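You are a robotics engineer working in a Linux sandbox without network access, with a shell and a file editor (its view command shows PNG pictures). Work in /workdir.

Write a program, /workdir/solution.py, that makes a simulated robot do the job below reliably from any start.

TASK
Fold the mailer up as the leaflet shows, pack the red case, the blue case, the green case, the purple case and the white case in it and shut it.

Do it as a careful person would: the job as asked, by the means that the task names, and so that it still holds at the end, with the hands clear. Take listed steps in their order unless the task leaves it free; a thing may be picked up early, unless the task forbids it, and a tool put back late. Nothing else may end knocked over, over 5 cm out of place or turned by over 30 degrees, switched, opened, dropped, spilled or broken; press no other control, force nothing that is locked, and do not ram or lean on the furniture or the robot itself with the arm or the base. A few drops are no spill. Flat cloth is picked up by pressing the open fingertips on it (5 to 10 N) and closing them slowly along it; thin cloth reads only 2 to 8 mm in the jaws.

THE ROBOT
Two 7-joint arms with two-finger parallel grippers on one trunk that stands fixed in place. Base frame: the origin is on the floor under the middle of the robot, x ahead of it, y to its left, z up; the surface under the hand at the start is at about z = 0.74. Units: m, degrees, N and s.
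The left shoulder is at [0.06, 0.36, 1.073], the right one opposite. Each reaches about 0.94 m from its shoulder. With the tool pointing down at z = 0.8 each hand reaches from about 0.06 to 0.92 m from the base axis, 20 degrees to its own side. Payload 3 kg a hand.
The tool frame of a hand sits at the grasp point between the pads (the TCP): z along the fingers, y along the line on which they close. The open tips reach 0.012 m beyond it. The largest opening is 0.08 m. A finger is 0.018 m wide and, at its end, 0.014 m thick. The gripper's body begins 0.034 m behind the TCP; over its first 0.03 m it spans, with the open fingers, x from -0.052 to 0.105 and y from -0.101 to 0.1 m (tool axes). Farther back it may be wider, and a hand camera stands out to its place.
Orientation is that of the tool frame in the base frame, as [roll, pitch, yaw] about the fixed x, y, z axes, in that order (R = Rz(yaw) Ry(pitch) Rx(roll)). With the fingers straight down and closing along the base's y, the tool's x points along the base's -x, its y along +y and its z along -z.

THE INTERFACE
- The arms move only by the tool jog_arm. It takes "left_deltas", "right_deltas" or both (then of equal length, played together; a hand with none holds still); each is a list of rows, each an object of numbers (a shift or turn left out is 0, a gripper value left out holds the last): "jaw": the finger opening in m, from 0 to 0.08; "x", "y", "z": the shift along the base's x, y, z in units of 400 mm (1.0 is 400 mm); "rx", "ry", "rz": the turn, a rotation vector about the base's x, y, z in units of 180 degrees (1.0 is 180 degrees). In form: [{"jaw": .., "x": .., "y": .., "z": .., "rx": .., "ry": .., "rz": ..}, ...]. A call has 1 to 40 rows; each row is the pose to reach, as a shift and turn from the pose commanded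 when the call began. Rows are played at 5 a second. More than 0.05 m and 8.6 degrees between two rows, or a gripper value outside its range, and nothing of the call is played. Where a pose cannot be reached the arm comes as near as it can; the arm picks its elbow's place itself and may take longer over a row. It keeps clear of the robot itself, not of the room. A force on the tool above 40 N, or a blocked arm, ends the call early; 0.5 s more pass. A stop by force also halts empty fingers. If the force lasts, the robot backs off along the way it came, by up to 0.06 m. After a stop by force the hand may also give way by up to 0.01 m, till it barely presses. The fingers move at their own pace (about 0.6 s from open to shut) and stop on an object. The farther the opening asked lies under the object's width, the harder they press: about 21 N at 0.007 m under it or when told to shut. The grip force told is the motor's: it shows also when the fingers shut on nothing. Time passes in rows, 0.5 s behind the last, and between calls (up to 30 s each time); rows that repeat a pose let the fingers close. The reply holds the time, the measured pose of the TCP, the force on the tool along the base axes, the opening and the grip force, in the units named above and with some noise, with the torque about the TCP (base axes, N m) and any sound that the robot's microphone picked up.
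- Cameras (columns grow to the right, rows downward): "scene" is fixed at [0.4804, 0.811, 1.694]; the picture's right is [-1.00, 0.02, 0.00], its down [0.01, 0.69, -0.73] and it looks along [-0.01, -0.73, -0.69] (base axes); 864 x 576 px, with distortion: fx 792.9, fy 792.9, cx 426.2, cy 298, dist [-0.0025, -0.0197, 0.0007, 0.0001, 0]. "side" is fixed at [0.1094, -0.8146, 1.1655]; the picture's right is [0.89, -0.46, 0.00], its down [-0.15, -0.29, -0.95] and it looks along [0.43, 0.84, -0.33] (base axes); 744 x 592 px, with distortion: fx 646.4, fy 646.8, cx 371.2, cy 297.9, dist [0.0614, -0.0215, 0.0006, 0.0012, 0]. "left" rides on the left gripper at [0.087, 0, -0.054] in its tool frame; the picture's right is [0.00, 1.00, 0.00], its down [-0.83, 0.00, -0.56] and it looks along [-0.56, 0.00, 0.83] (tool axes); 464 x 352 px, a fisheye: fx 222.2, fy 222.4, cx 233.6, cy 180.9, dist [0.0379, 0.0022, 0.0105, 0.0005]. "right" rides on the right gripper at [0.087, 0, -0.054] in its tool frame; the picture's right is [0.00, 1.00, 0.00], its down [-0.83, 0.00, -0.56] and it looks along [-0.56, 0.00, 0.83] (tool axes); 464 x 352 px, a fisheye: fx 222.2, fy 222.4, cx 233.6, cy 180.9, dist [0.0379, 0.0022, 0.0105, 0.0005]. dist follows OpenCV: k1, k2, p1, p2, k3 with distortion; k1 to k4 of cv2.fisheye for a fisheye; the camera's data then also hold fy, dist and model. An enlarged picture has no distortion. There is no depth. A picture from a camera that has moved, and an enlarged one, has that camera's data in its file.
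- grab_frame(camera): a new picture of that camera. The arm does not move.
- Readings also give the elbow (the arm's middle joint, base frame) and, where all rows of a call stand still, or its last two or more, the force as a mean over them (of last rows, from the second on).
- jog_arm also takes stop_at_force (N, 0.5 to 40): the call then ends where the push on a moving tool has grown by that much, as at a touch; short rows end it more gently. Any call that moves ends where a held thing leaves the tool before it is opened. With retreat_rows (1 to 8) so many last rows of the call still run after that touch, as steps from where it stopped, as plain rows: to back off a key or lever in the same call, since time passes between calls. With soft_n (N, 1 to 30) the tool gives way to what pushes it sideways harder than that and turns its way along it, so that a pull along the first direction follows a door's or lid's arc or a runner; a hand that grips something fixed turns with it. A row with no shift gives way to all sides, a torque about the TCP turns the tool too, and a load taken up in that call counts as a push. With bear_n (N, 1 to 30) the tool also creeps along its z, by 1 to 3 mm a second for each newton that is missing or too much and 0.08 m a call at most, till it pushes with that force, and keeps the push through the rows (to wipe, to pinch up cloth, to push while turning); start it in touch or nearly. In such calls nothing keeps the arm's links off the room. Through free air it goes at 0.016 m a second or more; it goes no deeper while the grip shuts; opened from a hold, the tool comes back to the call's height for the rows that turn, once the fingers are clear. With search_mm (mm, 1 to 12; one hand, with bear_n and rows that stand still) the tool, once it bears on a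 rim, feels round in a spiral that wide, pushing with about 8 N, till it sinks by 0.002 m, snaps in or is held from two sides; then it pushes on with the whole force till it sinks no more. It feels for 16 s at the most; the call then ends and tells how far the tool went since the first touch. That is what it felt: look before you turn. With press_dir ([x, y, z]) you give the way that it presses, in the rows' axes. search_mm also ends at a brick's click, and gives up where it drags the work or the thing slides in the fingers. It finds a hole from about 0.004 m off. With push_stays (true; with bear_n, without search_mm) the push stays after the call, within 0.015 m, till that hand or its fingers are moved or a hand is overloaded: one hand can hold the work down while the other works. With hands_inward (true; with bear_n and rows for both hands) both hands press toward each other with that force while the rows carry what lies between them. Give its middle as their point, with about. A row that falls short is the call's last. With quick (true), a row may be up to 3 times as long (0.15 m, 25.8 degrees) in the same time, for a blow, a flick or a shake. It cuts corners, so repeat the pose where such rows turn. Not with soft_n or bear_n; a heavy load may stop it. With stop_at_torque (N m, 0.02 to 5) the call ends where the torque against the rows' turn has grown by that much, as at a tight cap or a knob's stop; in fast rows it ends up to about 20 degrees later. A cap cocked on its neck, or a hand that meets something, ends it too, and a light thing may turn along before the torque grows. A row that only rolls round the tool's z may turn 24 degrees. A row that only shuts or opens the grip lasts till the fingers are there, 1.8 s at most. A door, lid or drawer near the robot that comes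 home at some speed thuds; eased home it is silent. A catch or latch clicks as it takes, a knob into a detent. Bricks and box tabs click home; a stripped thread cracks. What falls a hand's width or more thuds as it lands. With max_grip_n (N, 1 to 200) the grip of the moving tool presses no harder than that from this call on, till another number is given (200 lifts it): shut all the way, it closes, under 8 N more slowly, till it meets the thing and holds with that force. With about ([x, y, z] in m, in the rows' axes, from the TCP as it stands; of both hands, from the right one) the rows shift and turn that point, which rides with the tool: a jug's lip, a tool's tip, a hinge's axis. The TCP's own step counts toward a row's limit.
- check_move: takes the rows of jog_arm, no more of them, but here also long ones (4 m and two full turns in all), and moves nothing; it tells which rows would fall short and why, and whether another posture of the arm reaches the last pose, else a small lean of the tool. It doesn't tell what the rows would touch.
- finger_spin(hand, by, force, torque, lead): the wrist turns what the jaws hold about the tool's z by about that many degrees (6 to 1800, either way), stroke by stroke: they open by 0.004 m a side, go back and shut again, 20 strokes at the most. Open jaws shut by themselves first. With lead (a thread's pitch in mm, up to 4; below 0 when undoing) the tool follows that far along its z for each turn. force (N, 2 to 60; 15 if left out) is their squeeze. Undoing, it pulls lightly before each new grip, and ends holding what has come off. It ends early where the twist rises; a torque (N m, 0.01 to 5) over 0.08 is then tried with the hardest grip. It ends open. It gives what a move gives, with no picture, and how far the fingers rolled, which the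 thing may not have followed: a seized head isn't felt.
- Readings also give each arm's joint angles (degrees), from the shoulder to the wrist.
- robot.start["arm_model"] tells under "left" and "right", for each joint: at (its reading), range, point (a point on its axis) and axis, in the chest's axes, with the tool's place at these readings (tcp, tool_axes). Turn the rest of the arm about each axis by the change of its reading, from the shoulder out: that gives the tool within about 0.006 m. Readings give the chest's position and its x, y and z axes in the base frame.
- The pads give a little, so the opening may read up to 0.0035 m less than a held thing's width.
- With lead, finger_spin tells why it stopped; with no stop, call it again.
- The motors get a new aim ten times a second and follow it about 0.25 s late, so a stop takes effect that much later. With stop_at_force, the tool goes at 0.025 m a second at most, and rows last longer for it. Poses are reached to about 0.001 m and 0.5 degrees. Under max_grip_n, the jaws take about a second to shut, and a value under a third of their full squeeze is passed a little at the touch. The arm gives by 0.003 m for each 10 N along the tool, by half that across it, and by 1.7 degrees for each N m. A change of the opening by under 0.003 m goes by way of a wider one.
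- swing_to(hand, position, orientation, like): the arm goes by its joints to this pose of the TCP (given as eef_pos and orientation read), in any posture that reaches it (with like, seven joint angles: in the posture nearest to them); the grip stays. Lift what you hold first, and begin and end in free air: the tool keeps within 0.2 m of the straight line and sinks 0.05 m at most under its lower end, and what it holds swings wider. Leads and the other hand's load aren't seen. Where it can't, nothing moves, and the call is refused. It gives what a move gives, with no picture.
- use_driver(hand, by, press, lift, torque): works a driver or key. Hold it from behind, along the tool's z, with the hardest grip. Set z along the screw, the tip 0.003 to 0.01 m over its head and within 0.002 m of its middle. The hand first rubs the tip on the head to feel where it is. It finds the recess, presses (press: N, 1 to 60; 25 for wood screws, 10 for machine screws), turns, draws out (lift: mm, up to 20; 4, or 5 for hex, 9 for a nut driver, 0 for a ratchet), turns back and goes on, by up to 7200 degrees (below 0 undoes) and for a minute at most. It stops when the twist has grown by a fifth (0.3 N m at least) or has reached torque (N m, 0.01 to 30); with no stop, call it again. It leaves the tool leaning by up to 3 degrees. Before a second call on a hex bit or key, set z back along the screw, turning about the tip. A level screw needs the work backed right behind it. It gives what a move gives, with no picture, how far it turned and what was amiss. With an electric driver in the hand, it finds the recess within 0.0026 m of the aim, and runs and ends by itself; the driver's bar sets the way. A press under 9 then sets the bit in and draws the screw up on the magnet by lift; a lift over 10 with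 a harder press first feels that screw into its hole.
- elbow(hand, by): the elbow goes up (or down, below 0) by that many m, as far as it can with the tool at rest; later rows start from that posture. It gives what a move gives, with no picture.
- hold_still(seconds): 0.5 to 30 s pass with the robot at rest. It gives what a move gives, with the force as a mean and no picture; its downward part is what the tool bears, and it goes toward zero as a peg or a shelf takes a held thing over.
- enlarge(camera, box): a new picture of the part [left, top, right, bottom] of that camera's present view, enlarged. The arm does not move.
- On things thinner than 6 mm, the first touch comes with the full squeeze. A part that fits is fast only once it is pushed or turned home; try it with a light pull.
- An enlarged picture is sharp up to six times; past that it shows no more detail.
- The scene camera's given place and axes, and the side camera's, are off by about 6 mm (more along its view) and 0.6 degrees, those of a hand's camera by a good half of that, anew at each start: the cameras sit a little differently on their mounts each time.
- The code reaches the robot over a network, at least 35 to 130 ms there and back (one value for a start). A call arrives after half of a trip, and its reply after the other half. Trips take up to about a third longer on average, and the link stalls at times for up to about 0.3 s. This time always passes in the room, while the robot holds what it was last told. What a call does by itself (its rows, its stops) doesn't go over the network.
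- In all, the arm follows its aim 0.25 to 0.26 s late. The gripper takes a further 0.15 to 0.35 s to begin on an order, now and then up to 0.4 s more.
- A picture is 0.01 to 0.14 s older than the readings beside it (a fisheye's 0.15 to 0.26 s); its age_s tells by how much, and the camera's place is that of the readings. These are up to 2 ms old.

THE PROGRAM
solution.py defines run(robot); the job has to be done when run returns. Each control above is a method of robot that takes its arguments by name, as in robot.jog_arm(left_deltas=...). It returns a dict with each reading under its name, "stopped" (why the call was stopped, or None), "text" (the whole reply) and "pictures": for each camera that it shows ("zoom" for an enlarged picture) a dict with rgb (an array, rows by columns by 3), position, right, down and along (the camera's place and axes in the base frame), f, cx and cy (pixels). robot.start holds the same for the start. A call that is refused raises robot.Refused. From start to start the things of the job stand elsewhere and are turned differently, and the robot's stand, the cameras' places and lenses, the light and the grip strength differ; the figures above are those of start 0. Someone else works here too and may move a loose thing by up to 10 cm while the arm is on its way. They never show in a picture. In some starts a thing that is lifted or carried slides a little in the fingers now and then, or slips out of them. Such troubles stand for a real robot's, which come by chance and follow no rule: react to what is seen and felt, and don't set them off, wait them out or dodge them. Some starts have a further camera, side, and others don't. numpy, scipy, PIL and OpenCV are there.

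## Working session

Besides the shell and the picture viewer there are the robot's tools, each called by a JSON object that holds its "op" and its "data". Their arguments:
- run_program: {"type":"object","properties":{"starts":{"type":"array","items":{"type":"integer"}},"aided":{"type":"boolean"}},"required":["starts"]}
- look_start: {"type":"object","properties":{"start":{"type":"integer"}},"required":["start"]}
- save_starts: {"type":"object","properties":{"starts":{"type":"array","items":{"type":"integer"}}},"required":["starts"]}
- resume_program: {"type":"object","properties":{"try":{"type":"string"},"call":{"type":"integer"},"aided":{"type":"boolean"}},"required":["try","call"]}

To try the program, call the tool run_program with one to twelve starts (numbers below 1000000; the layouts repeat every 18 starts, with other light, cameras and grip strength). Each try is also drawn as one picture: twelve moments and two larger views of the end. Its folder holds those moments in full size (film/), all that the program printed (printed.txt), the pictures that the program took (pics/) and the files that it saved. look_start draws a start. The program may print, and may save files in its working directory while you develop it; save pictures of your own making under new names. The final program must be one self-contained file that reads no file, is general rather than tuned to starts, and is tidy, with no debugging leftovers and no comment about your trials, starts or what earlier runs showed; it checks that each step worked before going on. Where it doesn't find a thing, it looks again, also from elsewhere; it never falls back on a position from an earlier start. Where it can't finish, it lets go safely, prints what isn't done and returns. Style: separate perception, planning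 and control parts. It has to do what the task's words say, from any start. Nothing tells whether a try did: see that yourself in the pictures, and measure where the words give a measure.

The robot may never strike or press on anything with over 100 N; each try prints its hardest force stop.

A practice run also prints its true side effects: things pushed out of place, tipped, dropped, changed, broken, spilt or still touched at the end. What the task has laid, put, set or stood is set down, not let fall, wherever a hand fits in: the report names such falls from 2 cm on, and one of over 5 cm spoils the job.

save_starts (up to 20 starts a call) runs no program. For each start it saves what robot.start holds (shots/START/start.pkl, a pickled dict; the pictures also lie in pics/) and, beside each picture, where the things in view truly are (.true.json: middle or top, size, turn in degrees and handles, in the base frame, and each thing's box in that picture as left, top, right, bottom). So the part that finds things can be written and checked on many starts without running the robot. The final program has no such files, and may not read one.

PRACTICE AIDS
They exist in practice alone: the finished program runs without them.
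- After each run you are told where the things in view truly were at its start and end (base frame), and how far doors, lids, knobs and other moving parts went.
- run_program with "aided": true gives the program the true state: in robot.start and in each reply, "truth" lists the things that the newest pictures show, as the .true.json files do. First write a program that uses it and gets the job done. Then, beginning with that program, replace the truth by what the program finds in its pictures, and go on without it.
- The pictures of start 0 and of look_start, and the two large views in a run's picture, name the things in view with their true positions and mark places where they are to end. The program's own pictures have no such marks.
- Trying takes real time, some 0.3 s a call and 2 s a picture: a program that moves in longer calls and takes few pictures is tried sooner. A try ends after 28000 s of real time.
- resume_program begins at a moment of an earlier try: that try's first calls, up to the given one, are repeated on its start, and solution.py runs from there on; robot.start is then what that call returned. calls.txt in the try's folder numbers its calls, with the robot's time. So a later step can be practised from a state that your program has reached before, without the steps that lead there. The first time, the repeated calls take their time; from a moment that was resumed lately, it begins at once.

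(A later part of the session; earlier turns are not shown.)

{"op": "run_program", "data": {"starts": [4,3,13], "aided": true}}

```text
start 4: the program ran to its end; ended at 333 s after 131 calls; force stops 0; side effects: none; picture: runs/056_start4/film.png
truly, at the start (base frame, m): mailer middle [0.547, 0.011, 0.741], turned -76.0 degrees; red case middle [0.559, 0.287, 0.753], turned -109.0 degrees; mailer inside top [0.549, 0.012, 0.743], turned -76.0 degrees; blue case middle [0.748, 0.236, 0.753], turned 63.0 degrees; green case middle [0.633, 0.238, 0.753], turned -141.0 degrees; purple case middle [0.435, -0.18, 0.753], turned -25.0 degrees; white case middle [0.752, -0.123, 0.753], turned 8.0 degrees; mailer right back ear middle [0.647, -0.083, 0.741], turned to 0.0 degrees (shut 90.0, open 0.0); mailer right side middle [0.575, -0.101, 0.741], turned to 0.0 degrees (shut 90.0, open 0.0); mailer right lid wing middle [0.716, -0.056, 0.741], turned to 0.0 degrees (shut 90.0, open 0.0); wooden cloth tray middle [0.564, -0.32, 0.76], turned -90.0 degrees; mailer right front ear middle [0.501, -0.118, 0.741], turned to 0.0 degrees (shut 90.0, open 0.0); mailer back wall middle [0.621, 0.029, 0.741], turned to -0.0 degrees (shut 90.0, open 0.0); mailer lid middle [0.689, 0.045, 0.741], turned to -0.0 degrees (shut 90.0, open 0.0); casting flask middle [0.734, 0.48, 0.816], turned 90.0 degrees; mailer lid flap middle [0.752, 0.061, 0.741], turned to 0.0 degrees (shut 90.0, open 0.0)
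truly, at the end (base frame, m): mailer middle [0.432, 0.057, 0.742], turned -90.0 degrees; red case middle [0.559, 0.287, 0.753], turned -109.0 degrees; mailer inside top [0.434, 0.057, 0.743], turned -90.0 degrees; blue case middle [0.748, 0.236, 0.753], turned 63.0 degrees; green case middle [0.633, 0.238, 0.753], turned -141.0 degrees; purple case middle [0.435, -0.18, 0.753], turned -25.0 degrees; white case middle [0.752, -0.123, 0.753], turned 8.0 degrees; mailer left back ear middle [0.487, 0.133, 0.761], turned to 85.5 degrees (shut 90.0, open 0.0); mailer right back ear middle [0.487, -0.021, 0.762], turned to 84.8 degrees (shut 90.0, open 0.0); mailer right side middle [0.432, -0.042, 0.76], turned to 83.6 degrees (shut 90.0, open 0.0); mailer left side middle [0.433, 0.154, 0.76], turned to 87.3 degrees (shut 90.0, open 0.0); mailer left front ear middle [0.377, 0.132, 0.761], turned to 84.4 degrees (shut 90.0, open 0.0); mailer right front ear middle [0.377, -0.019, 0.762], turned to 85.1 degrees (shut 90.0, open 0.0); mailer right lid wing middle [0.58, -0.049, 0.742], turned to 0.2 degrees (shut 90.0, open 0.0); mailer left lid wing middle [0.58, 0.162, 0.742], turned to 0.7 degrees (shut 90.0, open 0.0); mailer back wall middle [0.508, 0.057, 0.742], turned to -0.2 degrees (shut 90.0, open 0.0)
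truly, parts that move: mailer right back ear turns from 90 (shut) to 0 (open) degrees: 0 at the start, -23.4 to 148.1 on the way, 84.8 at the end; mailer right side turns from 90 (shut) to 0 (open) degrees: 0 at the start, 0 to 144.2 on the way, 83.6 at the end; mailer right lid wing turns from 90 (shut) to 0 (open) degrees: 0 at the start, 0 to 0.2 on the way, 0.2 at the end; mailer right front ear turns from 90 (shut) to 0 (open) degrees: 0 at the start, -23.5 to 148.3 on the way, 85.1 at the end; mailer back wall turns from 90 (shut) to 0 (open) degrees: -0 at the start, -0.3 to 0.2 on the way, -0.2 at the end; mailer lid turns from 90 (shut) to 0 (open) degrees: -0 at the start, -0.1 to -0 on the way, -0.1 at the end; mailer lid flap turns from 90 (shut) to 0 (open) degrees: 0 at the start, 0 to 0 on the way, 0 at the end; mailer left back ear turns from 90 (shut) to 0 (open) degrees: 0 at the start, -27.9 to 148.5 on the way, 85.5 at the end
Looking again: the inner wall would not go down
FAILED it did not work in 1 tries

start 3: the program ran to its end; ended at 326 s after 128 calls; force stops 2, the hardest at 40 N; side effects: none; picture: runs/056_start3/film.png
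truly, at the start (base frame, m): mailer middle [0.48, 0.032, 0.741], turned 105.0 degrees; red case middle [0.535, 0.22, 0.753], turned 174.0 degrees; mailer inside top [0.478, 0.031, 0.743], turned 105.0 degrees; blue case middle [0.721, 0.057, 0.753], turned -71.0 degrees; green case middle [0.665, 0.14, 0.753], turned 166.0 degrees; purple case middle [0.594, -0.278, 0.753], turned 117.0 degrees; white case middle [0.696, -0.177, 0.753], turned -125.0 degrees; casting flask middle [0.734, 0.38, 0.816], turned 90.0 degrees; claw ring pattern middle [0.561, 0.387, 0.766], turned -99.0 degrees; claw ring pattern middle [0.561, 0.429, 0.766], turned -87.0 degrees; claw ring pattern middle [0.561, 0.471, 0.766], turned -95.0 degrees; drilled block middle [0.584, 0.45, 0.747], turned -90.0 degrees; crest ring pattern middle [0.607, 0.513, 0.766], turned -83.0 degrees; mailer right front ear middle [0.524, 0.162, 0.741], turned to 0.0 degrees (shut 90.0, open 0.0); claw ring pattern middle [0.561, 0.513, 0.766], turned -83.0 degrees; wooden cloth tray middle [0.564, -0.42, 0.76], turned -90.0 degrees
truly, at the end (base frame, m): mailer middle [0.429, -0.045, 0.741], turned -89.0 degrees; red case middle [0.535, 0.22, 0.753], turned 174.0 degrees; mailer inside top [0.43, -0.045, 0.743], turned -89.0 degrees; blue case middle [0.721, 0.057, 0.753], turned -71.0 degrees; green case middle [0.665, 0.14, 0.753], turned 166.0 degrees; purple case middle [0.594, -0.278, 0.753], turned 117.0 degrees; white case middle [0.696, -0.177, 0.753], turned -125.0 degrees; mailer left back ear middle [0.485, 0.032, 0.761], turned to 80.0 degrees (shut 90.0, open 0.0); mailer left side middle [0.427, 0.052, 0.76], turned to 86.4 degrees (shut 90.0, open 0.0); mailer right back ear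 middle [0.486, -0.123, 0.762], turned to 80.4 degrees (shut 90.0, open 0.0); mailer right side middle [0.43, -0.144, 0.76], turned to 82.3 degrees (shut 90.0, open 0.0); mailer left front ear middle [0.373, 0.029, 0.761], turned to 85.2 degrees (shut 90.0, open 0.0); mailer right front ear middle [0.375, -0.122, 0.763], turned to 86.0 degrees (shut 90.0, open 0.0); mailer left lid wing middle [0.575, 0.062, 0.742], turned to 0.2 degrees (shut 90.0, open 0.0); mailer right lid wing middle [0.577, -0.149, 0.742], turned to 0.1 degrees (shut 90.0, open 0.0); mailer back wall middle [0.504, -0.044, 0.741], turned to -0.0 degrees (shut 90.0, open 0.0)
truly, parts that move: mailer right front ear turns from 90 (shut) to 0 (open) degrees: 0 at the start, -28 to 149.5 on the way, 86 at the end; mailer left front ear turns from 90 (shut) to 0 (open) degrees: -0 at the start, -24.7 to 148.7 on the way, 85.2 at the end; mailer inner wall turns from 90 (shut) to 0 (open) degrees: 0 at the start, 0 to 0 on the way, 0 at the end; mailer wall top turns from 90 (shut) to 0 (open) degrees: -0 at the start, -0 to 0.5 on the way, 0.5 at the end; mailer left side turns from 90 (shut) to 0 (open) degrees: 0 at the start, 0 to 144.6 on the way, 86.4 at the end; mailer front wall turns from 90 (shut) to 0 (open) degrees: -0 at the start, -0 to 0.1 on the way, 0 at the end; mailer right side turns from 90 (shut) to 0 (open) degrees: 0 at the start, 0 to 146 on the way, 82.3 at the end; mailer left back ear turns from 90 (shut) to 0 (open) degrees: 0 at the start, -24.7 to 139.8 on the way, 80 at the end
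Looking again: stopped in row 14 (right hand): the force on the tool passed its limit at 40 N (the readings are from after the stop); the commanded pose is now the measured one
Looking again: stopped in row 13 (left hand): the force on the tool passed its limit at 40 N (the readings are from after the stop); the commanded pose is now the measured one
Looking again: a pose was out of reach
FAILED it did not work in 1 tries

start 13: the program ran to its end; ended at 230 s after 88 calls; force stops 0; side effects: none; picture: runs/056_start13/film.png
truly, at the start (base frame, m): mailer middle [0.659, -0.095, 0.741], turned -107.0 degrees; red case middle [0.594, 0.107, 0.753], turned -44.0 degrees; mailer inside top [0.661, -0.095, 0.743], turned -107.0 degrees; blue case middle [0.77, 0.106, 0.753], turned -120.0 degrees; green case middle [0.7, 0.118, 0.753], turned -161.0 degrees; purple case middle [0.859, -0.291, 0.753], turned -78.0 degrees; white case middle [0.731, -0.323, 0.753], turned -137.0 degrees; mailer right side middle [0.625, -0.205, 0.741], turned to 0.0 degrees (shut 90.0, open 0.0); mailer right back ear middle [0.696, -0.227, 0.741], turned to 0.0 degrees (shut 90.0, open 0.0); mailer right front ear middle [0.552, -0.182, 0.741], turned to 0.0 degrees (shut 90.0, open 0.0); mailer right lid wing middle [0.769, -0.239, 0.741], turned to 0.0 degrees (shut 90.0, open 0.0); mailer left front ear middle [0.62, 0.037, 0.741], turned to 0.0 degrees (shut 90.0, open 0.0); wooden cloth tray middle [0.714, -0.47, 0.76], turned -90.0 degrees; mailer back wall middle [0.731, -0.117, 0.741], turned to -0.0 degrees (shut 90.0, open 0.0); mailer front wall middle [0.587, -0.073, 0.741], turned to -0.0 degrees (shut 90.0, open 0.0); mailer wall top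 middle [0.566, -0.066, 0.741], turned to -0.0 degrees (shut 90.0, open 0.0)
truly, at the end (base frame, m): mailer middle [0.667, -0.096, 0.742], turned -107.0 degrees; red case middle [0.594, 0.107, 0.753], turned -44.0 degrees; mailer inside top [0.669, -0.097, 0.743], turned -107.0 degrees; blue case middle [0.785, 0.12, 0.753], turned 90.0 degrees; green case middle [0.7, 0.118, 0.753], turned -161.0 degrees; purple case middle [0.859, -0.291, 0.753], turned -78.0 degrees; white case middle [0.731, -0.323, 0.753], turned -137.0 degrees; mailer right side middle [0.639, -0.191, 0.76], turned to 82.3 degrees (shut 90.0, open 0.0); mailer right front ear middle [0.591, -0.153, 0.763], turned to 82.4 degrees (shut 90.0, open 0.0); mailer right back ear middle [0.696, -0.186, 0.762], turned to 88.0 degrees (shut 90.0, open 0.0); mailer left back ear middle [0.768, -0.02, 0.759], turned to -9.0 degrees (shut 90.0, open 0.0); mailer front wall middle [0.595, -0.074, 0.742], turned to 0.1 degrees (shut 90.0, open 0.0); mailer back wall middle [0.739, -0.118, 0.742], turned to 0.1 degrees (shut 90.0, open 0.0); mailer wall top middle [0.574, -0.068, 0.742], turned to -0.0 degrees (shut 90.0, open 0.0); mailer left side middle [0.696, -0.002, 0.76], turned to 83.2 degrees (shut 90.0, open 0.0); mailer left front ear middle [0.635, -0.007, 0.762], turned to 81.3 degrees (shut 90.0, open 0.0)
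truly, parts that move: mailer right side turns from 90 (shut) to 0 (open) degrees: 0 at the start, 0 to 145.7 on the way, 82.3 at the end; mailer right back ear turns from 90 (shut) to 0 (open) degrees: 0 at the start, -27.7 to 151.1 on the way, 88 at the end; mailer right front ear turns from 90 (shut) to 0 (open) degrees: 0 at the start, -27.7 to 144.2 on the way, 82.4 at the end; mailer right lid wing turns from 90 (shut) to 0 (open) degrees: 0 at the start, 0 to 0 on the way, -0 at the end; mailer left front ear turns from 90 (shut) to 0 (open) degrees: 0 at the start, -22 to 141.7 on the way, 81.3 at the end; mailer back wall turns from 90 (shut) to 0 (open) degrees: -0 at the start, -0 to 0.2 on the way, 0.1 at the end; mailer front wall turns from 90 (shut) to 0 (open) degrees: -0 at the start, -0 to 0.1 on the way, 0.1 at the end; mailer wall top turns from 90 (shut) to 0 (open) degrees: -0 at the start, -0 to -0 on the way, -0 at the end
Looking again: a pose was out of reach
FAILED a pose was out of reach
```

```bash
cd /workdir; ./lg 056; ./lg 056_start4 '4' | head -70
```

```text
== 056_start13
  mailer [ 658.6  -95.3 -107.1] edge [500.   0.   0.] station [585. -80. -90.] lead 1
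87 229s lower<fold_ear |l 122,79.7,58.7 F-0,0,-0 j0.3 |r F21 |  left hand out of reach, approached as far as the arm can: row 1 (row 1: the arm is stretched; short by 0.006 m and 0.0 degrees)
  PRINT Looking again: a pose was out of reach
88 230s travel<views |l -120,79.1,205.8 F1,-1,-0 j0.3 |r 64,-0.0,164.3 F1,-0,0 j35.5 |  left hand out of reach, approached as far as the arm can: row 5 (row 5: the arm is stretched; short by 0.011 m a
#### FAILED a pose was out of reach
  PRINT FAILED a pose was out of reach
  TRUE fw=0 wt=-0 iw=-0 bw=0 l=-0 s+=82 fe+=82 be+=88 w+=-0 s-=83 fe-=81 be-=-9 w-=0 | r[-173. -129.   13.] b[-241.   50.   13.] g[-214.  -31.   13.] p[130. 241.  13.] w[198. 128.  13.]
== 056_start3
  mailer [478.8  31.5 104.6] edge [345.6   3.    0.5] station [431.1 -46.2 -89.5] lead 1
59 154s fold_ear<fold_ears |l 79,75.7,35.0 F-0,-0,-0 j0.0 | be+=30 M-18.4,-7.8,108 t0 stopped in row 14 (right hand): the force on the tool passed its limit at 40 N (the readings are from after the st
  PRINT Looking again: stopped in row 14 (right hand): the force on the tool passed its limit at 40 N (the readings are from after the stop); the commanded pose is now the measured one
91 237s fold_ear<fold_ears |r 83,78.5,34.3 F-0,-1,-2 j0.0 | be-=25 M-14.9,-5.8,104 t0 stopped in row 13 (left hand): the force on the tool passed its limit at 40 N (the readings are from after the sto
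  PRINT Looking again: stopped in row 13 (left hand): the force on the tool passed its limit at 40 N (the readings are from after the stop); the commanded pose is now the measured one
125 322s travel<travel |l F28 |r 86,-64.4,182.3 F-0,0,0 j36.3 |  right hand out of reach, approached as far as the arm can: row 8 (row 8: the arm would meet the other arm; short by 0.009 m and 3.
  PRINT Looking again: a pose was out of reach
#### FAILED it did not work in 1 tries
  PRINT FAILED it did not work in 1 tries
  TRUE fw=0 wt=0 iw=0 bw=-0 l=-0 f=0 s+=82 fe+=86 be+=80 w+=0 s-=86 fe-=85 be-=80 w-=0 | r[-263.  111.   13.] b[-97. 294.  13.] g[-181.  239.   13.] p[236. 161.  13.] w[137. 265.  13.]
== 056_start4
  mailer [547.6  11.3 -76.7] edge [350.   0.   0.] station [435.  40. -90.] lead -1
  PRINT Looking again: the inner wall would not go down
#### FAILED it did not work in 1 tries
  PRINT FAILED it did not work in 1 tries
  TRUE fw=2 wt=140 iw=6 bw=-0 l=-0 f=0 s+=84 fe+=85 be+=85 w+=0 s-=87 fe-=84 be-=86 w-=1 | r[-230.  127.   13.] b[-179.  316.   13.] g[-181.  201.   13.] p[237.   3.  13.] w[180. 320.  13.]
== 056_start4
#### 4 folding and latching the front wall (call 91, 233 s)
93 239s lower<touch |r -50,85.6,17.6 F-1,-0,0 j79.7 | 
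94 241s touch<pin |r -50,85.7,15.3 F0,-0,-0 j79.7 |  touch
95 242s pin<pin_card |r -50,86.1,15.1 F-6,-6,24 j79.7 | 
97 249s lower<curl_front |l -1,-152.2,1.7 F0,-0,-0 j37.1 |r F30 | 
98 253s curl_front<fold_front |l -0,-144.0,1.9 F1,1,-0 j37.1 |r F29 |  touch
99 255s curl_front<fold_front |l 1,-140.0,14.1 F3,-10,1 j36.9 |r F27 | fw=6 wt=4 iw=3 M1.1,3.1,-90 t0
100 263s curl_front<fold_front |l -1,-59.0,55.0 F-1,-2,1 j37.1 |r F28 | fw=15 wt=114 iw=8
101 273s wait<curl_front |l F2 |r F29 | 
102 277s curl_front<fold_front |l 0,-144.9,110.8 F-0,1,0 j36.9 |r F27 | fw=5 wt=67 iw=1
104 283s lower<hook_front |l 62,-142.9,55.0 F-0,1,0 j29.0 |r F30 | 
105 289s hook_front<fold_front |l 62,-46.5,55.3 F5,7,17 j27.5 |r F29 | fw=-0 wt=115 iw=7
106 290s fold_front |l F8 |r -169,59.0,161.4 F1,0,0 j79.7 | wt=125 M1.1,-5.9,-90 t1
107 292s press_inner_wall<fold_front |l 62,-43.4,55.5 F0,-0,3 j32.2 | fw=6
108 294s press_inner_wall<fold_front |l 60,-39.6,48.8 F-2,-1,7 j32.3 | wt=130 s-=92
109 296s press_inner_wall<fold_front |l 60,-38.2,46.0 F-1,-0,11 j32.3 | 
110 298s press_inner_wall<fold_front |l 60,-38.9,45.2 F2,-1,19 j31.5 | fw=4 M2.1,-3.9,-90 t0
111 300s press_inner_wall<fold_front |l 61,-44.5,54.0 F1,0,3 j31.5 | s-=87 M4.1,-4.9,-90 t0
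112 302s press_inner_wall<fold_front |l 61,-41.2,48.7 F-2,-0,7 j31.6 | s-=90
113 303s press_inner_wall<fold_front |l 60,-39.0,44.4 F-1,-1,11 j31.6 | wt=132 s-=92
114 305s press_inner_wall<fold_front |l 60,-38.8,43.8 F-1,-3,20 j31.7 | 
115 307s press_inner_wall<fold_front |l 62,-44.5,54.1 F0,0,3 j31.6 | wt=128 s-=87 M7.1,-3.9,-90 t0
116 309s press_inner_wall<fold_front |l 61,-41.1,47.9 F-1,0,5 j31.5 | wt=131 s-=89
117 310s press_inner_wall<fold_front |l 60,-39.1,43.7 F-1,0,8 j31.7 | wt=133 s-=92
118 312s press_inner_wall<fold_front |l 60,-38.8,42.5 F-1,1,14 j31.4 | fw=1
119 314s press_inner_wall<fold_front |l 62,-45.2,53.7 F1,-0,3 j31.5 | fw=5 wt=129 s-=87 M10.1,-4.9,-90 t0
120 316s press_inner_wall<fold_front |l 62,-40.8,47.2 F-0,-0,4 j31.5 | wt=133 fe-=86
121 318s press_inner_wall<fold_front |l 60,-39.3,42.9 F-2,0,7 j31.5 | fw=2 wt=135 s-=91
122 319s press_inner_wall<fold_front |l 60,-38.8,41.3 F-3,2,10 j31.4 | wt=137 fe+=88
123 321s press_inner_wall<fold_front |l 60,-38.7,40.8 F-2,1,18 j31.4 | 
124 324s press_inner_wall<fold_front |l 62,-43.8,53.7 F0,-0,2 j31.5 | fw=6 wt=130 s-=87 M13.1,-4.9,-90 t0
125 325s press_inner_wall<fold_front |l 62,-41.5,46.9 F1,-0,3 j31.5 | fw=4 wt=134
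126 327s press_inner_wall<fold_front |l 61,-39.6,42.4 F-1,0,7 j31.5 | wt=136
127 328s press_inner_wall<fold_front |l 60,-39.3,40.6 F-3,2,9 j31.3 | wt=139 s-=92 fe-=89
128 330s press_inner_wall<fold_front |l 60,-38.7,39.3 F0,1,17 j31.3 | fw=2
  PRINT Looking again: the inner wall would not go down
  FIT 2v matched 0.96 cpu 1.6 err [ 0.6 -0.2 -0.5] fw=19/2 wt=-3/140 iw=84/6
```

```bash
cd /workdir && ls && wc -l src/* dev/debug.py && cat src/a_geom.py
```

```text
dev
lg
mk
pics
runs
shots
show
solution.py
src
start0
v
  150 src/a_geom.py
  384 src/b_see.py
  350 src/c_plan.py
  410 src/d_ctrl.py
  310 src/e_job.py
  114 dev/debug.py
 1718 total
"""Folds a card mailer, packs five cases in it and shuts it.

Units are mm, degrees and N. The table frame is the robot's base frame lifted to the table top. The mailer frame has its
origin under the middle of the mailer's floor, x along its length and y toward its lid.
"""
import itertools
import re
from contextlib import suppress
from dataclasses import dataclass, field, replace
from functools import partial

import cv2
import numpy as np
from scipy import ndimage
from scipy.spatial.transform import Rotation

# ======================================================================================================================
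# Geometry
# ======================================================================================================================

TABLE_Z = 740.0
UP = np.array([0.0, 0.0, 1.0])
AXES = {'x': (1, 0, 0), 'y': (0, 1, 0), 'z': (0, 0, 1)}


def vec(*values):
    return np.array(values, float)


def rot(axis, angle):
    """Rotation matrix about a named or given unit axis."""
    x, y, z = AXES[axis] if isinstance(axis, str) else axis
    cross = np.array([[0, -z, y], [z, 0, -x], [-y, x, 0]], float)
    angle = np.radians(angle)
    return np.eye(3) + np.sin(angle) * cross + (1 - np.cos(angle)) * cross @ cross


def heading(angle):
    """Unit vector in a plane."""
    return vec(np.cos(np.radians(angle)), np.sin(np.radians(angle)))


def bearing(v):
    return np.degrees(np.arctan2(v[1], v[0]))


def wrap(angle, period=360.0):
    return (angle + period / 2) % period - period / 2


def rectangle(x0, x1, y0, y1):
    return np.array([(x0, y0), (x1, y0), (x1, y1), (x0, y1)], float)


def mirrored(half):
    """A polygon that is symmetric in x, from one of its halves."""
    return np.array(half + [(-x, y) for x, y in half[::-1]], float)


def placed(points, pose):
    """Points of a plane moved to the pose (x, y, yaw)."""
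    return np.asarray(points, float) @ rot('z', pose[2])[:2, :2].T + pose[:2]


def at_height(points, z):
    points = np.asarray(points, float)
    return np.concatenate([points, np.full(points.shape[:-1] + (1,), float(z))], -1)


# ======================================================================================================================
# What is known of the things
# ======================================================================================================================

CARD = 2.8              # thickness of the card
CASE_WIDTH, CASE_HEIGHT = 37.0, 26.0
CASES = ('red', 'blue', 'green', 'purple', 'white')


@dataclass
class Panel:
    """A stiff piece of the blank, drawn flat. It folds up about its hinge; `out` points from the hinge into the panel."""
    parent: str
    hinge: tuple
    out: tuple
    outline: np.ndarray

    def rim(self, spacing=5.0):
        """Points along the outline, and the outline's direction at each."""
        points, directions = [], []
        for a, b in zip(self.outline, np.roll(self.outline, -1, 0)):
            length = np.linalg.norm(b - a)
            count = max(1, round(length / spacing))
            points += [a + (b - a) * (k + 0.5) / count for k in range(count)]
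            directions += [(b - a) / length] * count
        return np.array(points), np.array(directions)


def blank_panels():
    panels = {
        'floor': Panel('', (0, 0), (0, 1), rectangle(-96.5, 96.5, -56.5, 56.5)),
        'front wall': Panel('floor', (0, -56.5), (0, -1), rectangle(-98.5, 98.5, -93.3, -56.5)),
        'wall top': Panel('front wall', (0, -93.3), (0, -1), rectangle(-94.5, 94.5, -100.5, -93.3)),
        'inner wall': Panel('wall top', (0, -100.5), (0, -1),
                            mirrored([(94.5, -100.5), (92, -135.5), (70, -135.5), (70, -138.5), (36, -138.5), (36, -135.5)])),
        'back wall': Panel('floor', (0, 56.5), (0, 1), rectangle(-96.5, 96.5, 56.5, 94)),
        'lid': Panel('back wall', (0, 94), (0, 1), rectangle(-93.5, 93.5, 94, 197.3)),
        'flap': Panel('lid', (0, 197.3), (0, 1), mirrored([(88, 197.3), (76.5, 225.3)])),
    }
    front_ear = [(100, -53.5), (132.4, -53.5), (132.4, -81), (122.5, -100.7), (100, -100.7)]
    back_ear = [(100, 53.5), (132, 53.5), (132, 78), (122.5, 97.4), (100, 97.4)]
    wing = [(93.5, 100), (102.5, 104), (109, 111), (116, 121), (122, 132), (122, 179), (93.5, 190)]
    for s in (1, -1):
        flip = vec(s, 1)
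        side = f'side{s:+}'
        panels[side] = Panel('floor', (96.5 * s, 0), (s, 0), rectangle(96.5, 134, -53.5, 53.5) * flip)
        panels[f'front ear{s:+}'] = Panel(side, (0, -53.5), (0, -1), front_ear * flip)
        panels[f'back ear{s:+}'] = Panel(side, (0, 53.5), (0, 1), back_ear * flip)
        panels[f'wing{s:+}'] = Panel('lid', (91.8 * s, 0), (s, 0), wing * flip)
    return panels


PANELS = blank_panels()


@dataclass
class Mailer:
    """Where the mailer lies (x, y, yaw) and how far its panels are folded."""
    pose: np.ndarray
    folds: dict = field(default_factory=dict)

    def moved(self, pose=None, folds=None):
        return Mailer(self.pose if pose is None else np.array(pose, float), {**self.folds, **(folds or {})})

    def frames(self):
        """For each panel, the turn and shift that take its flat drawing into the table frame."""
        frames = {'': (rot('z', self.pose[2]), vec(self.pose[0], self.pose[1], 0))}
        for name, panel in PANELS.items():
            turn, shift = frames[panel.parent]
            if self.folds.get(name):
                fold = rot((panel.out[1], -panel.out[0], 0), self.folds[name])
                pivot = vec(*panel.hinge, CARD / 2)
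                turn, shift = turn @ fold, shift + turn @ (pivot - fold @ pivot)
            frames[name] = turn, shift
        return frames

    def faces(self):
        """For each panel, the corners of its lower and upper face in the table frame."""
        frames = self.frames()
        return {name: [at_height(panel.outline, z) @ frames[name][0].T + frames[name][1] for z in (0, CARD)]
                for name, panel in PANELS.items()}
```

```bash
cd /workdir && cat src/c_plan.py
```

```text
# ======================================================================================================================
# Planning
# ======================================================================================================================

TIP = 12.2                      # from the TCP to the fingertips
FINGER_WIDTH, FINGER_DEPTH = 18.4, 14.7
SHOULDER = {'left': vec(60, 360), 'right': vec(60, -360)}
AZIMUTH = {'left': 115.0, 'right': 245.0}       # middle of the directions in which a hand can point its camera side
AZIMUTH_RANGE = 130.0
REACH = 792.0                   # from the shoulder, fingers down
TRAVEL_HEIGHT = 170.0
GRIP_HEIGHT = 22.0              # of the TCP over a case's bottom
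CARRY_HEIGHT = GRIP_HEIGHT + 46
SLOTS = [(46, 27), (46, -17), (-46, 27), (-46, -17), (0, 5)]


@dataclass
class Pose:
    """Place and axes of a tool, and the opening to go with them (None keeps it)."""
    at: np.ndarray
    axes: np.ndarray
    jaw: float = None

    def shifted(self, x=0.0, y=0.0, z=0.0):
        return replace(self, at=self.at + (x, y, z))

    def at_height(self, z):
        return replace(self, at=vec(*self.at[:2], z))

    def opened(self, jaw):
        return replace(self, jaw=jaw)


class Frame:
    """A frame on the table. A mirrored one lets either hand play the part that is written for the mailer's +x side."""

    def __init__(self, pose=(0, 0, 0), side=1):
        self.origin = vec(pose[0], pose[1], 0)
        self.turn, self.flip = rot('z', pose[2]) @ np.diag([side, 1, 1]), np.diag([1, side, 1])

    def to_table(self, pose):
        return Pose(self.origin + self.turn @ pose.at, self.turn @ pose.axes @ self.flip, pose.jaw)

    def from_table(self, pose):
        return Pose(self.turn.T @ (pose.at - self.origin), self.turn.T @ pose.axes @ self.flip, pose.jaw)


def tool(azimuth, lean=0.0, roll=0.0):
    """Fingers down with the camera toward `azimuth`; the hand leans toward its camera and rolls about that direction."""
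    return rot('z', azimuth) @ np.diag([1.0, -1, -1]) @ rot('y', -lean) @ rot('x', roll)


def fingertip(point, axes, offset, jaw):
    """The pose that puts a spot at the end of the fingers (`offset` along the tool's x and y) on a point."""
    return Pose(vec(*point) - axes @ (*offset, TIP), axes, jaw)


def blade(point, azimuth, jaw=0.0, lean=0.0):
    """Pushing with the narrow face of the fingers that looks away from the camera."""
    return fingertip(point, tool(azimuth, lean), (-FINGER_WIDTH / 2, 0), jaw)


def far_pad(point, roll, jaw):
    """Working with the pad of the finger on the lid's side; the hand stands beside the mailer."""
    return fingertip(point, tool(0, 0, roll), (0, -jaw / 2), jaw)


def near_pad(point, roll, jaw):
    return fingertip(point, tool(0, 0, roll), (0, jaw / 2), jaw)


def interpolate(hand, start, end, shares):
    """Poses between two others; the hand turns the way round that its wrist allows."""
    azimuths = [AZIMUTH[hand] + wrap(bearing(pose.axes[:, 0]) - AZIMUTH[hand]) for pose in (start, end)]
    first, last = (rot('z', -azimuth) @ pose.axes for azimuth, pose in zip(azimuths, (start, end)))
    tilt = Rotation.from_matrix(first.T @ last).as_rotvec()
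    return [Pose(start.at + (end.at - start.at) * share,
                 rot('z', np.interp(share, (0, 1), azimuths)) @ first @ Rotation.from_rotvec(tilt * share).as_matrix(), end.jaw)
            for share in shares]


def angle_between(first, second):
    return np.degrees(Rotation.from_matrix(first.axes.T @ second.axes).magnitude())


def rows_along(starts, paths, step, turn):
    """Cuts the hands' paths into equally many rows of at most `step` mm and `turn` degrees."""
    rows, last = {hand: [] for hand in paths}, dict(starts)
    for k in range(max(map(len, paths.values()))):
        goals = {hand: path[min(k, len(path) - 1)] for hand, path in paths.items()}
        count = 1
        for hand, goal in goals.items():
            quarters = interpolate(hand, last[hand], goal, np.linspace(0, 1, 5))
            angle = 4 * max(map(angle_between, quarters, quarters[1:]))
            count = max(count, int(np.ceil(max(np.linalg.norm(goal.at - last[hand].at) / step, angle / turn) - 1e-6)))
        for hand, goal in goals.items():
            rows[hand] += interpolate(hand, last[hand], goal, np.arange(1, count + 1) / count)
        last = goals
    return rows


def steps(start, end, step):
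    """Evenly spaced values after `start` up to `end`."""
    return np.linspace(start, end, int(np.ceil(abs(end - start) / step)) + 1)[1:]


# ---- Paths of the fingers on the card, in the mailer frame ----

def folding_tip(angle, length):
    """Distance from the hinge and height of a fingertip that holds a panel at an angle, 9 mm inside its free edge."""
    if angle <= 90:
        out, height = (0, CARD / 2) + length * heading(angle) + CARD / 2 * heading(angle - 90)
        return vec(out, max(height - 9, 1))
    return (0, CARD / 2) + (length - 9) * heading(angle) + CARD / 2 * heading(angle - 90)


def ear_push(angle, side_angle, end):
    """The shut fingers against the front (end -1) or back (end 1) ear of a standing side."""
    along, normal = heading(-90 - angle), heading(-angle)
    half = vec(FINGER_WIDTH / 2, FINGER_DEPTH)
    slide = half * np.clip(3 * normal, -1, 1)
    stand_off = CARD / 2 + (half * np.sign(normal) - slide) @ normal
    x, y = (96.5 + 33 * heading(side_angle)[0], -53.5) + 30 * along + slide + stand_off * normal
    return Pose(vec(x, -end * y, 36), tool(0), 0)


def front_point(wall, top, inner, distance):
    """(y, z) on the outer face of the inner wall, `distance` from its hinge, with the front's three folds at these angles."""
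    point, direction = vec(-56.5, CARD / 2), 180
    for fold, length in (wall, 36.8), (top, 7.2), (inner, distance):
        direction -= fold
        point = point + length * heading(direction)
    return point + CARD / 2 * heading(direction + 90)


def curling_push(wall, top, edge_shift, force=9.0):
    """Both fingers against the inner wall's free edge, pushing along the front wall so that its top fold bends first."""
    inner = min(14, top)
    total = wall + top + inner
    force = min(force, 4.8 / max(heading(top + inner)[1], 0.01))
    point = front_point(wall, top, inner, 35) - (0, 11) if total < 90 else front_point(wall, top, inner, 24)
    y, z = point + force * heading(-wall) / (1.3, 2.5)
    return blade((0, y + edge_shift, z), -90, 36, np.clip(0.4 * (total - 80), 0, 22))


def hooking_push(point):
    """The back of the far finger at (y, z)."""
    return fingertip((LEAD_X, *point), tool(0, 0, 10), (0, -28 / 2 - 13), 28)


LEAD_X = 62.0                   # where along the mailer the leading hand works on the front wall and the lid
FLAP_HINGE, FLAP_LENGTH, FLAP_STAND = 197.3, 28.2, 40.0


def flap_pinch(point, squeeze=None, sink=0.0, give=0.0):
    """The near finger stands on the lid while the far pad is at a point (out from the flap's hinge, up)."""
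    out, up = point
    raised = 13 if up > CARD else 0
    span = vec(out + FLAP_STAND + raised, up - CARD)
    jaw = np.linalg.norm(span) - raised
    pose = far_pad((40, FLAP_HINGE + out, up - sink), bearing(span), jaw)
    return Pose(pose.at, rot('x', give) @ pose.axes, None if squeeze is None else jaw - squeeze)


def flap_tip(angle):
    """Where the far pad's end has to be to hold the flap at an angle."""
    edge = point = (0, CARD / 2) + FLAP_LENGTH * heading(angle) + CARD / 2 * heading(angle - 90)
    for _ in range(4):
        roll = bearing(point + (FLAP_STAND + 13, -CARD))
        point = edge - 9 * heading(max(angle, roll + 90))
        point[1] = max(point[1], 0.5)
    return point


def lid_point(wall, lid, short=0.0):
    """(y, z) on the lid's outer face, `short` of its nose, with the back wall and the lid folded by these angles."""
    return (56.5, CARD / 2) + 37.5 * heading(wall) + (103.3 - short) * heading(wall + lid) + CARD / 2 * heading(wall + lid - 90)


def nose_push(wall, lid, roll=0.0):
    """The far pad behind the lid's nose."""
    y, z = lid_point(wall, lid) - 2.5 * np.clip((80 - wall) / 50, 0, 1) * heading(wall + lid)
    return far_pad((LEAD_X, y, z - 11), roll, 80)


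def lid_press(wall, gape, short, roll=0.0, jaw=80.0, sink=0.0):
    """The far pad's end on the lid, which stands `gape` degrees open."""
    y, z = lid_point(wall, 180 - gape - wall, short)
    return far_pad((LEAD_X, y, z - sink), roll, jaw)


def nose_press(gape, lift=0.0):
    """The helping hand's shut fingers on the lid's nose."""
    y, z = lid_point(90, 90 - gape)
    return Pose(vec(-78, y, z + TIP + lift), tool(180, 6), 0)


def tucking_grip(gape, flap, distance, short, squeeze, sink):
    """The far pad's end on the lid and the near pad on the flap, which is folded by `flap`, `distance` from its hinge."""
    lid = 180 - gape
    on_lid = lid_point(90, 90 - gape, short) - (0, sink)
    on_flap = lid_point(90, 90 - gape) - CARD / 2 * heading(lid - 90) + min(distance, FLAP_LENGTH) * heading(lid + flap)
    span, past = on_lid - on_flap - CARD / 2 * heading(lid + flap - 90), max(0, distance - FLAP_LENGTH)
    jaw = np.sqrt(span @ span - past ** 2)
    return far_pad((LEAD_X, *on_lid), bearing(span) + bearing((jaw, past)), jaw).opened(None if squeeze is None else jaw - squeeze)


# ---- Room on the table ----

SIDES_ROOM = [rectangle(-165, 165, -32, 32), rectangle(-135, 135, -102, 102)]
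STATION_ROOM = mirrored([(118, -140), (118, 95), (160, 112), (160, 198), (90, 262)])
PIVOT = vec(0, 43)              # middle of the flat blank
FINGER_PRINT = np.array([(x, s * y) for x in (-11, 0, 11) for y in (26, 37, 48) for s in (1, -1)])
HAND_PRINT = np.array([(x, y) for x in (-36, 0, 36) for y in (-101, -50, 50, 101)] + [(x, y) for x in (-52, 70, 105) for y in (-50, 0, 50)])


def clearance(grid, mask):
    """Distance of each cell from the marked ones."""
    return ndimage.distance_transform_edt(~mask) * grid.cell if mask.any() else np.full(grid.shape, 1000.0)


def stretch(hand, points):
    return np.linalg.norm(points - SHOULDER[hand], axis=-1)


def hand_at(pose, side):
    """The hand that is on this side of a mailer."""
    return 'left' if side * heading(pose[2])[1] > 0 else 'right'


def other_hand(hand):
    return 'left' if hand == 'right' else 'right'


def lead_side(pose):
    """The side of the mailer whose hand reaches the flap more easily."""
    return min((1, -1), key=lambda side: stretch(hand_at(pose, side), placed((40 * side, 210), pose)))


def choose_station(table, mailer):
    """A pose at the near edge, with the mailer's front hanging over it and room for the hands on both sides."""
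    room = clearance(table.grid, ~table.free & (table.depth(table.grid.points) > 15))
    outline = np.concatenate([np.linspace(a, b, 6) for a, b in zip(STATION_ROOM[1:-2], STATION_ROOM[2:-1])])

    def cost(pose):
        cramped = np.clip(95 - table.grid.value(room, placed(outline, pose)), 0, None).mean()
        needs = [(side, (65 * side, 155)) for side in (1, -1)] + [(lead_side(pose), (40 * lead_side(pose), 200))]
        farthest = max(stretch(hand_at(pose, side), placed(point, pose)) for side, point in needs)
        return cramped + max(0, farthest - REACH + 15) + 0.03 * np.linalg.norm(pose[:2] - mailer.pose[:2])

    inward = table.edge[2]
    return min((vec(*placed((85, along), table.edge), inward - 90) for along in np.arange(-250, 251, 5)), key=cost)


@dataclass
class Slide:
    """How a hand that pinches a side wall moves the mailer."""
    hand: str
    grip: Pose              # in the mailer frame
    poses: list             # of the mailer

    def swept(self, mailer):
        return [faces[0] for pose in self.poses for faces in mailer.moved(pose).faces().values()]


def plan_slide(start, goal):
    """The mailer turns about its middle while that goes straight; the hand is the one whose wrist allows the turn."""
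    options = []
    ends = np.array([placed(PIVOT, start), placed(PIVOT, goal)])
    for turn in wrap(goal[2] - start[2]) + vec(0, 360, -360):
        for hand, side, azimuth in itertools.product(SHOULDER, (1, -1), (90, -90)):
            first = wrap(start[2] + azimuth - AZIMUTH[hand])
            twist = max(abs(first), abs(first + turn))
            farthest = max(stretch(hand, placed((96.5 * side, 0), pose)) for pose in (start, goal))
            cost = abs(turn) + 0.2 * farthest + 0.3 * abs(wrap(goal[2] + azimuth - 180)) + 20 * max(0, twist - AZIMUTH_RANGE)
            options.append((cost, turn, hand, side, azimuth))
    _, turn, hand, side, azimuth = min(options)
    poses = []
    for share in steps(0, 1, 1 / max(abs(turn) / 5, np.linalg.norm(ends[1] - ends[0]) / 12, 1)):
        yaw = start[2] + turn * share
        poses.append(vec(*placed(-PIVOT, (*(ends[0] + (ends[1] - ends[0]) * share), yaw)), yaw))
    return Slide(hand, Pose(vec(98 * side, 0, 28), tool(azimuth)), poses)


class Obstacles:
    """What a hand that grips a case has to keep clear of."""

    def __init__(self, table, mailer, cases):
        self.grid = grid = table.grid
        faces = [face for pair in mailer.faces().values() for face in pair]
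        self.low = clearance(grid, grid.mask([face for face in faces if face[:, 2].max() > 9] + [case.outline() for case in cases]))
        self.tall = clearance(grid, grid.mask([face for face in faces if face[:, 2].max() > 50]))
        self.unknown = ndimage.gaussian_filter((~table.free & (table.depth(grid.points) > 15)).astype(float), 3)

    def crowding(self, place, azimuth):
        fingers, hand = (placed(points, (*place, azimuth)) for points in (FINGER_PRINT, HAND_PRINT))
        value = self.grid.value
        return (60 * np.clip(5 - value(self.low, fingers), 0, None).mean() + 150 * value(self.unknown, fingers).mean()
                + 60 * np.clip(10 - value(self.tall, hand), 0, None).mean() + 60 * value(self.unknown, hand).mean())


@dataclass
class Grasp:
    hand: str
    azimuth: float
    lean: float

    def pose(self, place, height, jaw=None):
        return Pose(vec(*place[:2], height), tool(self.azimuth, self.lean), jaw)


def choose_grasp(case, obstacles, hands=tuple(SHOULDER)):
    """The least crowded way to grip a case, and its cost. Beyond its reach a hand leans back toward its shoulder."""
    options = []
    place = case.pose[:2]
    for hand, azimuth in itertools.product(hands, case.pose[2] + vec(0, 90, 180, 270)):
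        distance = stretch(hand, place)
        gain = 3 * max(heading(azimuth) @ (SHOULDER[hand] - place) / distance, 0.01)
        lean = max(0, distance - REACH) / gain
        twist = abs(wrap(azimuth - AZIMUTH[hand]))
        cost = (obstacles.crowding(place, azimuth) + 0.1 * distance + 0.08 * abs(wrap(azimuth - 180))
                + 3 * lean + 50 * max(0, lean - 15) + 20 * max(0, twist - AZIMUTH_RANGE))
        options.append((cost, Grasp(hand, azimuth, min(lean, 15))))
    return min(options, key=lambda option: option[0])[::-1]


def choose_parking(table, case, hand, obstacles, reserved):
    """A place near a case that the work will not need, and the grasp in which to set it down; None if there is none."""
    grid = table.grid
    good = (clearance(grid, ~table.free) > 28) & (reserved > 34) & (obstacles.low > 45) & (stretch(hand, grid.points) < REACH - 25)
    spots = grid.points[::3, ::3][good[::3, ::3]]
    spots = spots[np.argsort(np.linalg.norm(spots - case.pose[:2], axis=1))[:300]]

    def cost(option):
        spot, azimuth = option
        return (obstacles.crowding(spot, azimuth) + 0.1 * np.linalg.norm(spot - case.pose[:2])
                + 0.4 * (max(0, 70 - grid.value(obstacles.low, spot[None])[0]) + max(0, 50 - grid.value(reserved, spot[None])[0])))

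    azimuths = table.edge[2] + vec(180, 90 if hand == 'left' else 270)
    return min(itertools.product(spots, azimuths), key=cost, default=None)


def way_round_lid(mailer, place):
    """Points on the way from a place to the open mailer that keep a low hand clear of the raised lid."""
    x, y = Frame(mailer.pose).from_table(Pose(vec(*place[:2], 0), np.eye(3))).at[:2]
    lane = np.copysign(165, x)
    points = [(lane, y)] * int(abs(x) < 165 and y > 60) + [(lane, 20)] * int(y > 30)
    return [placed(point, mailer.pose) for point in points]
```

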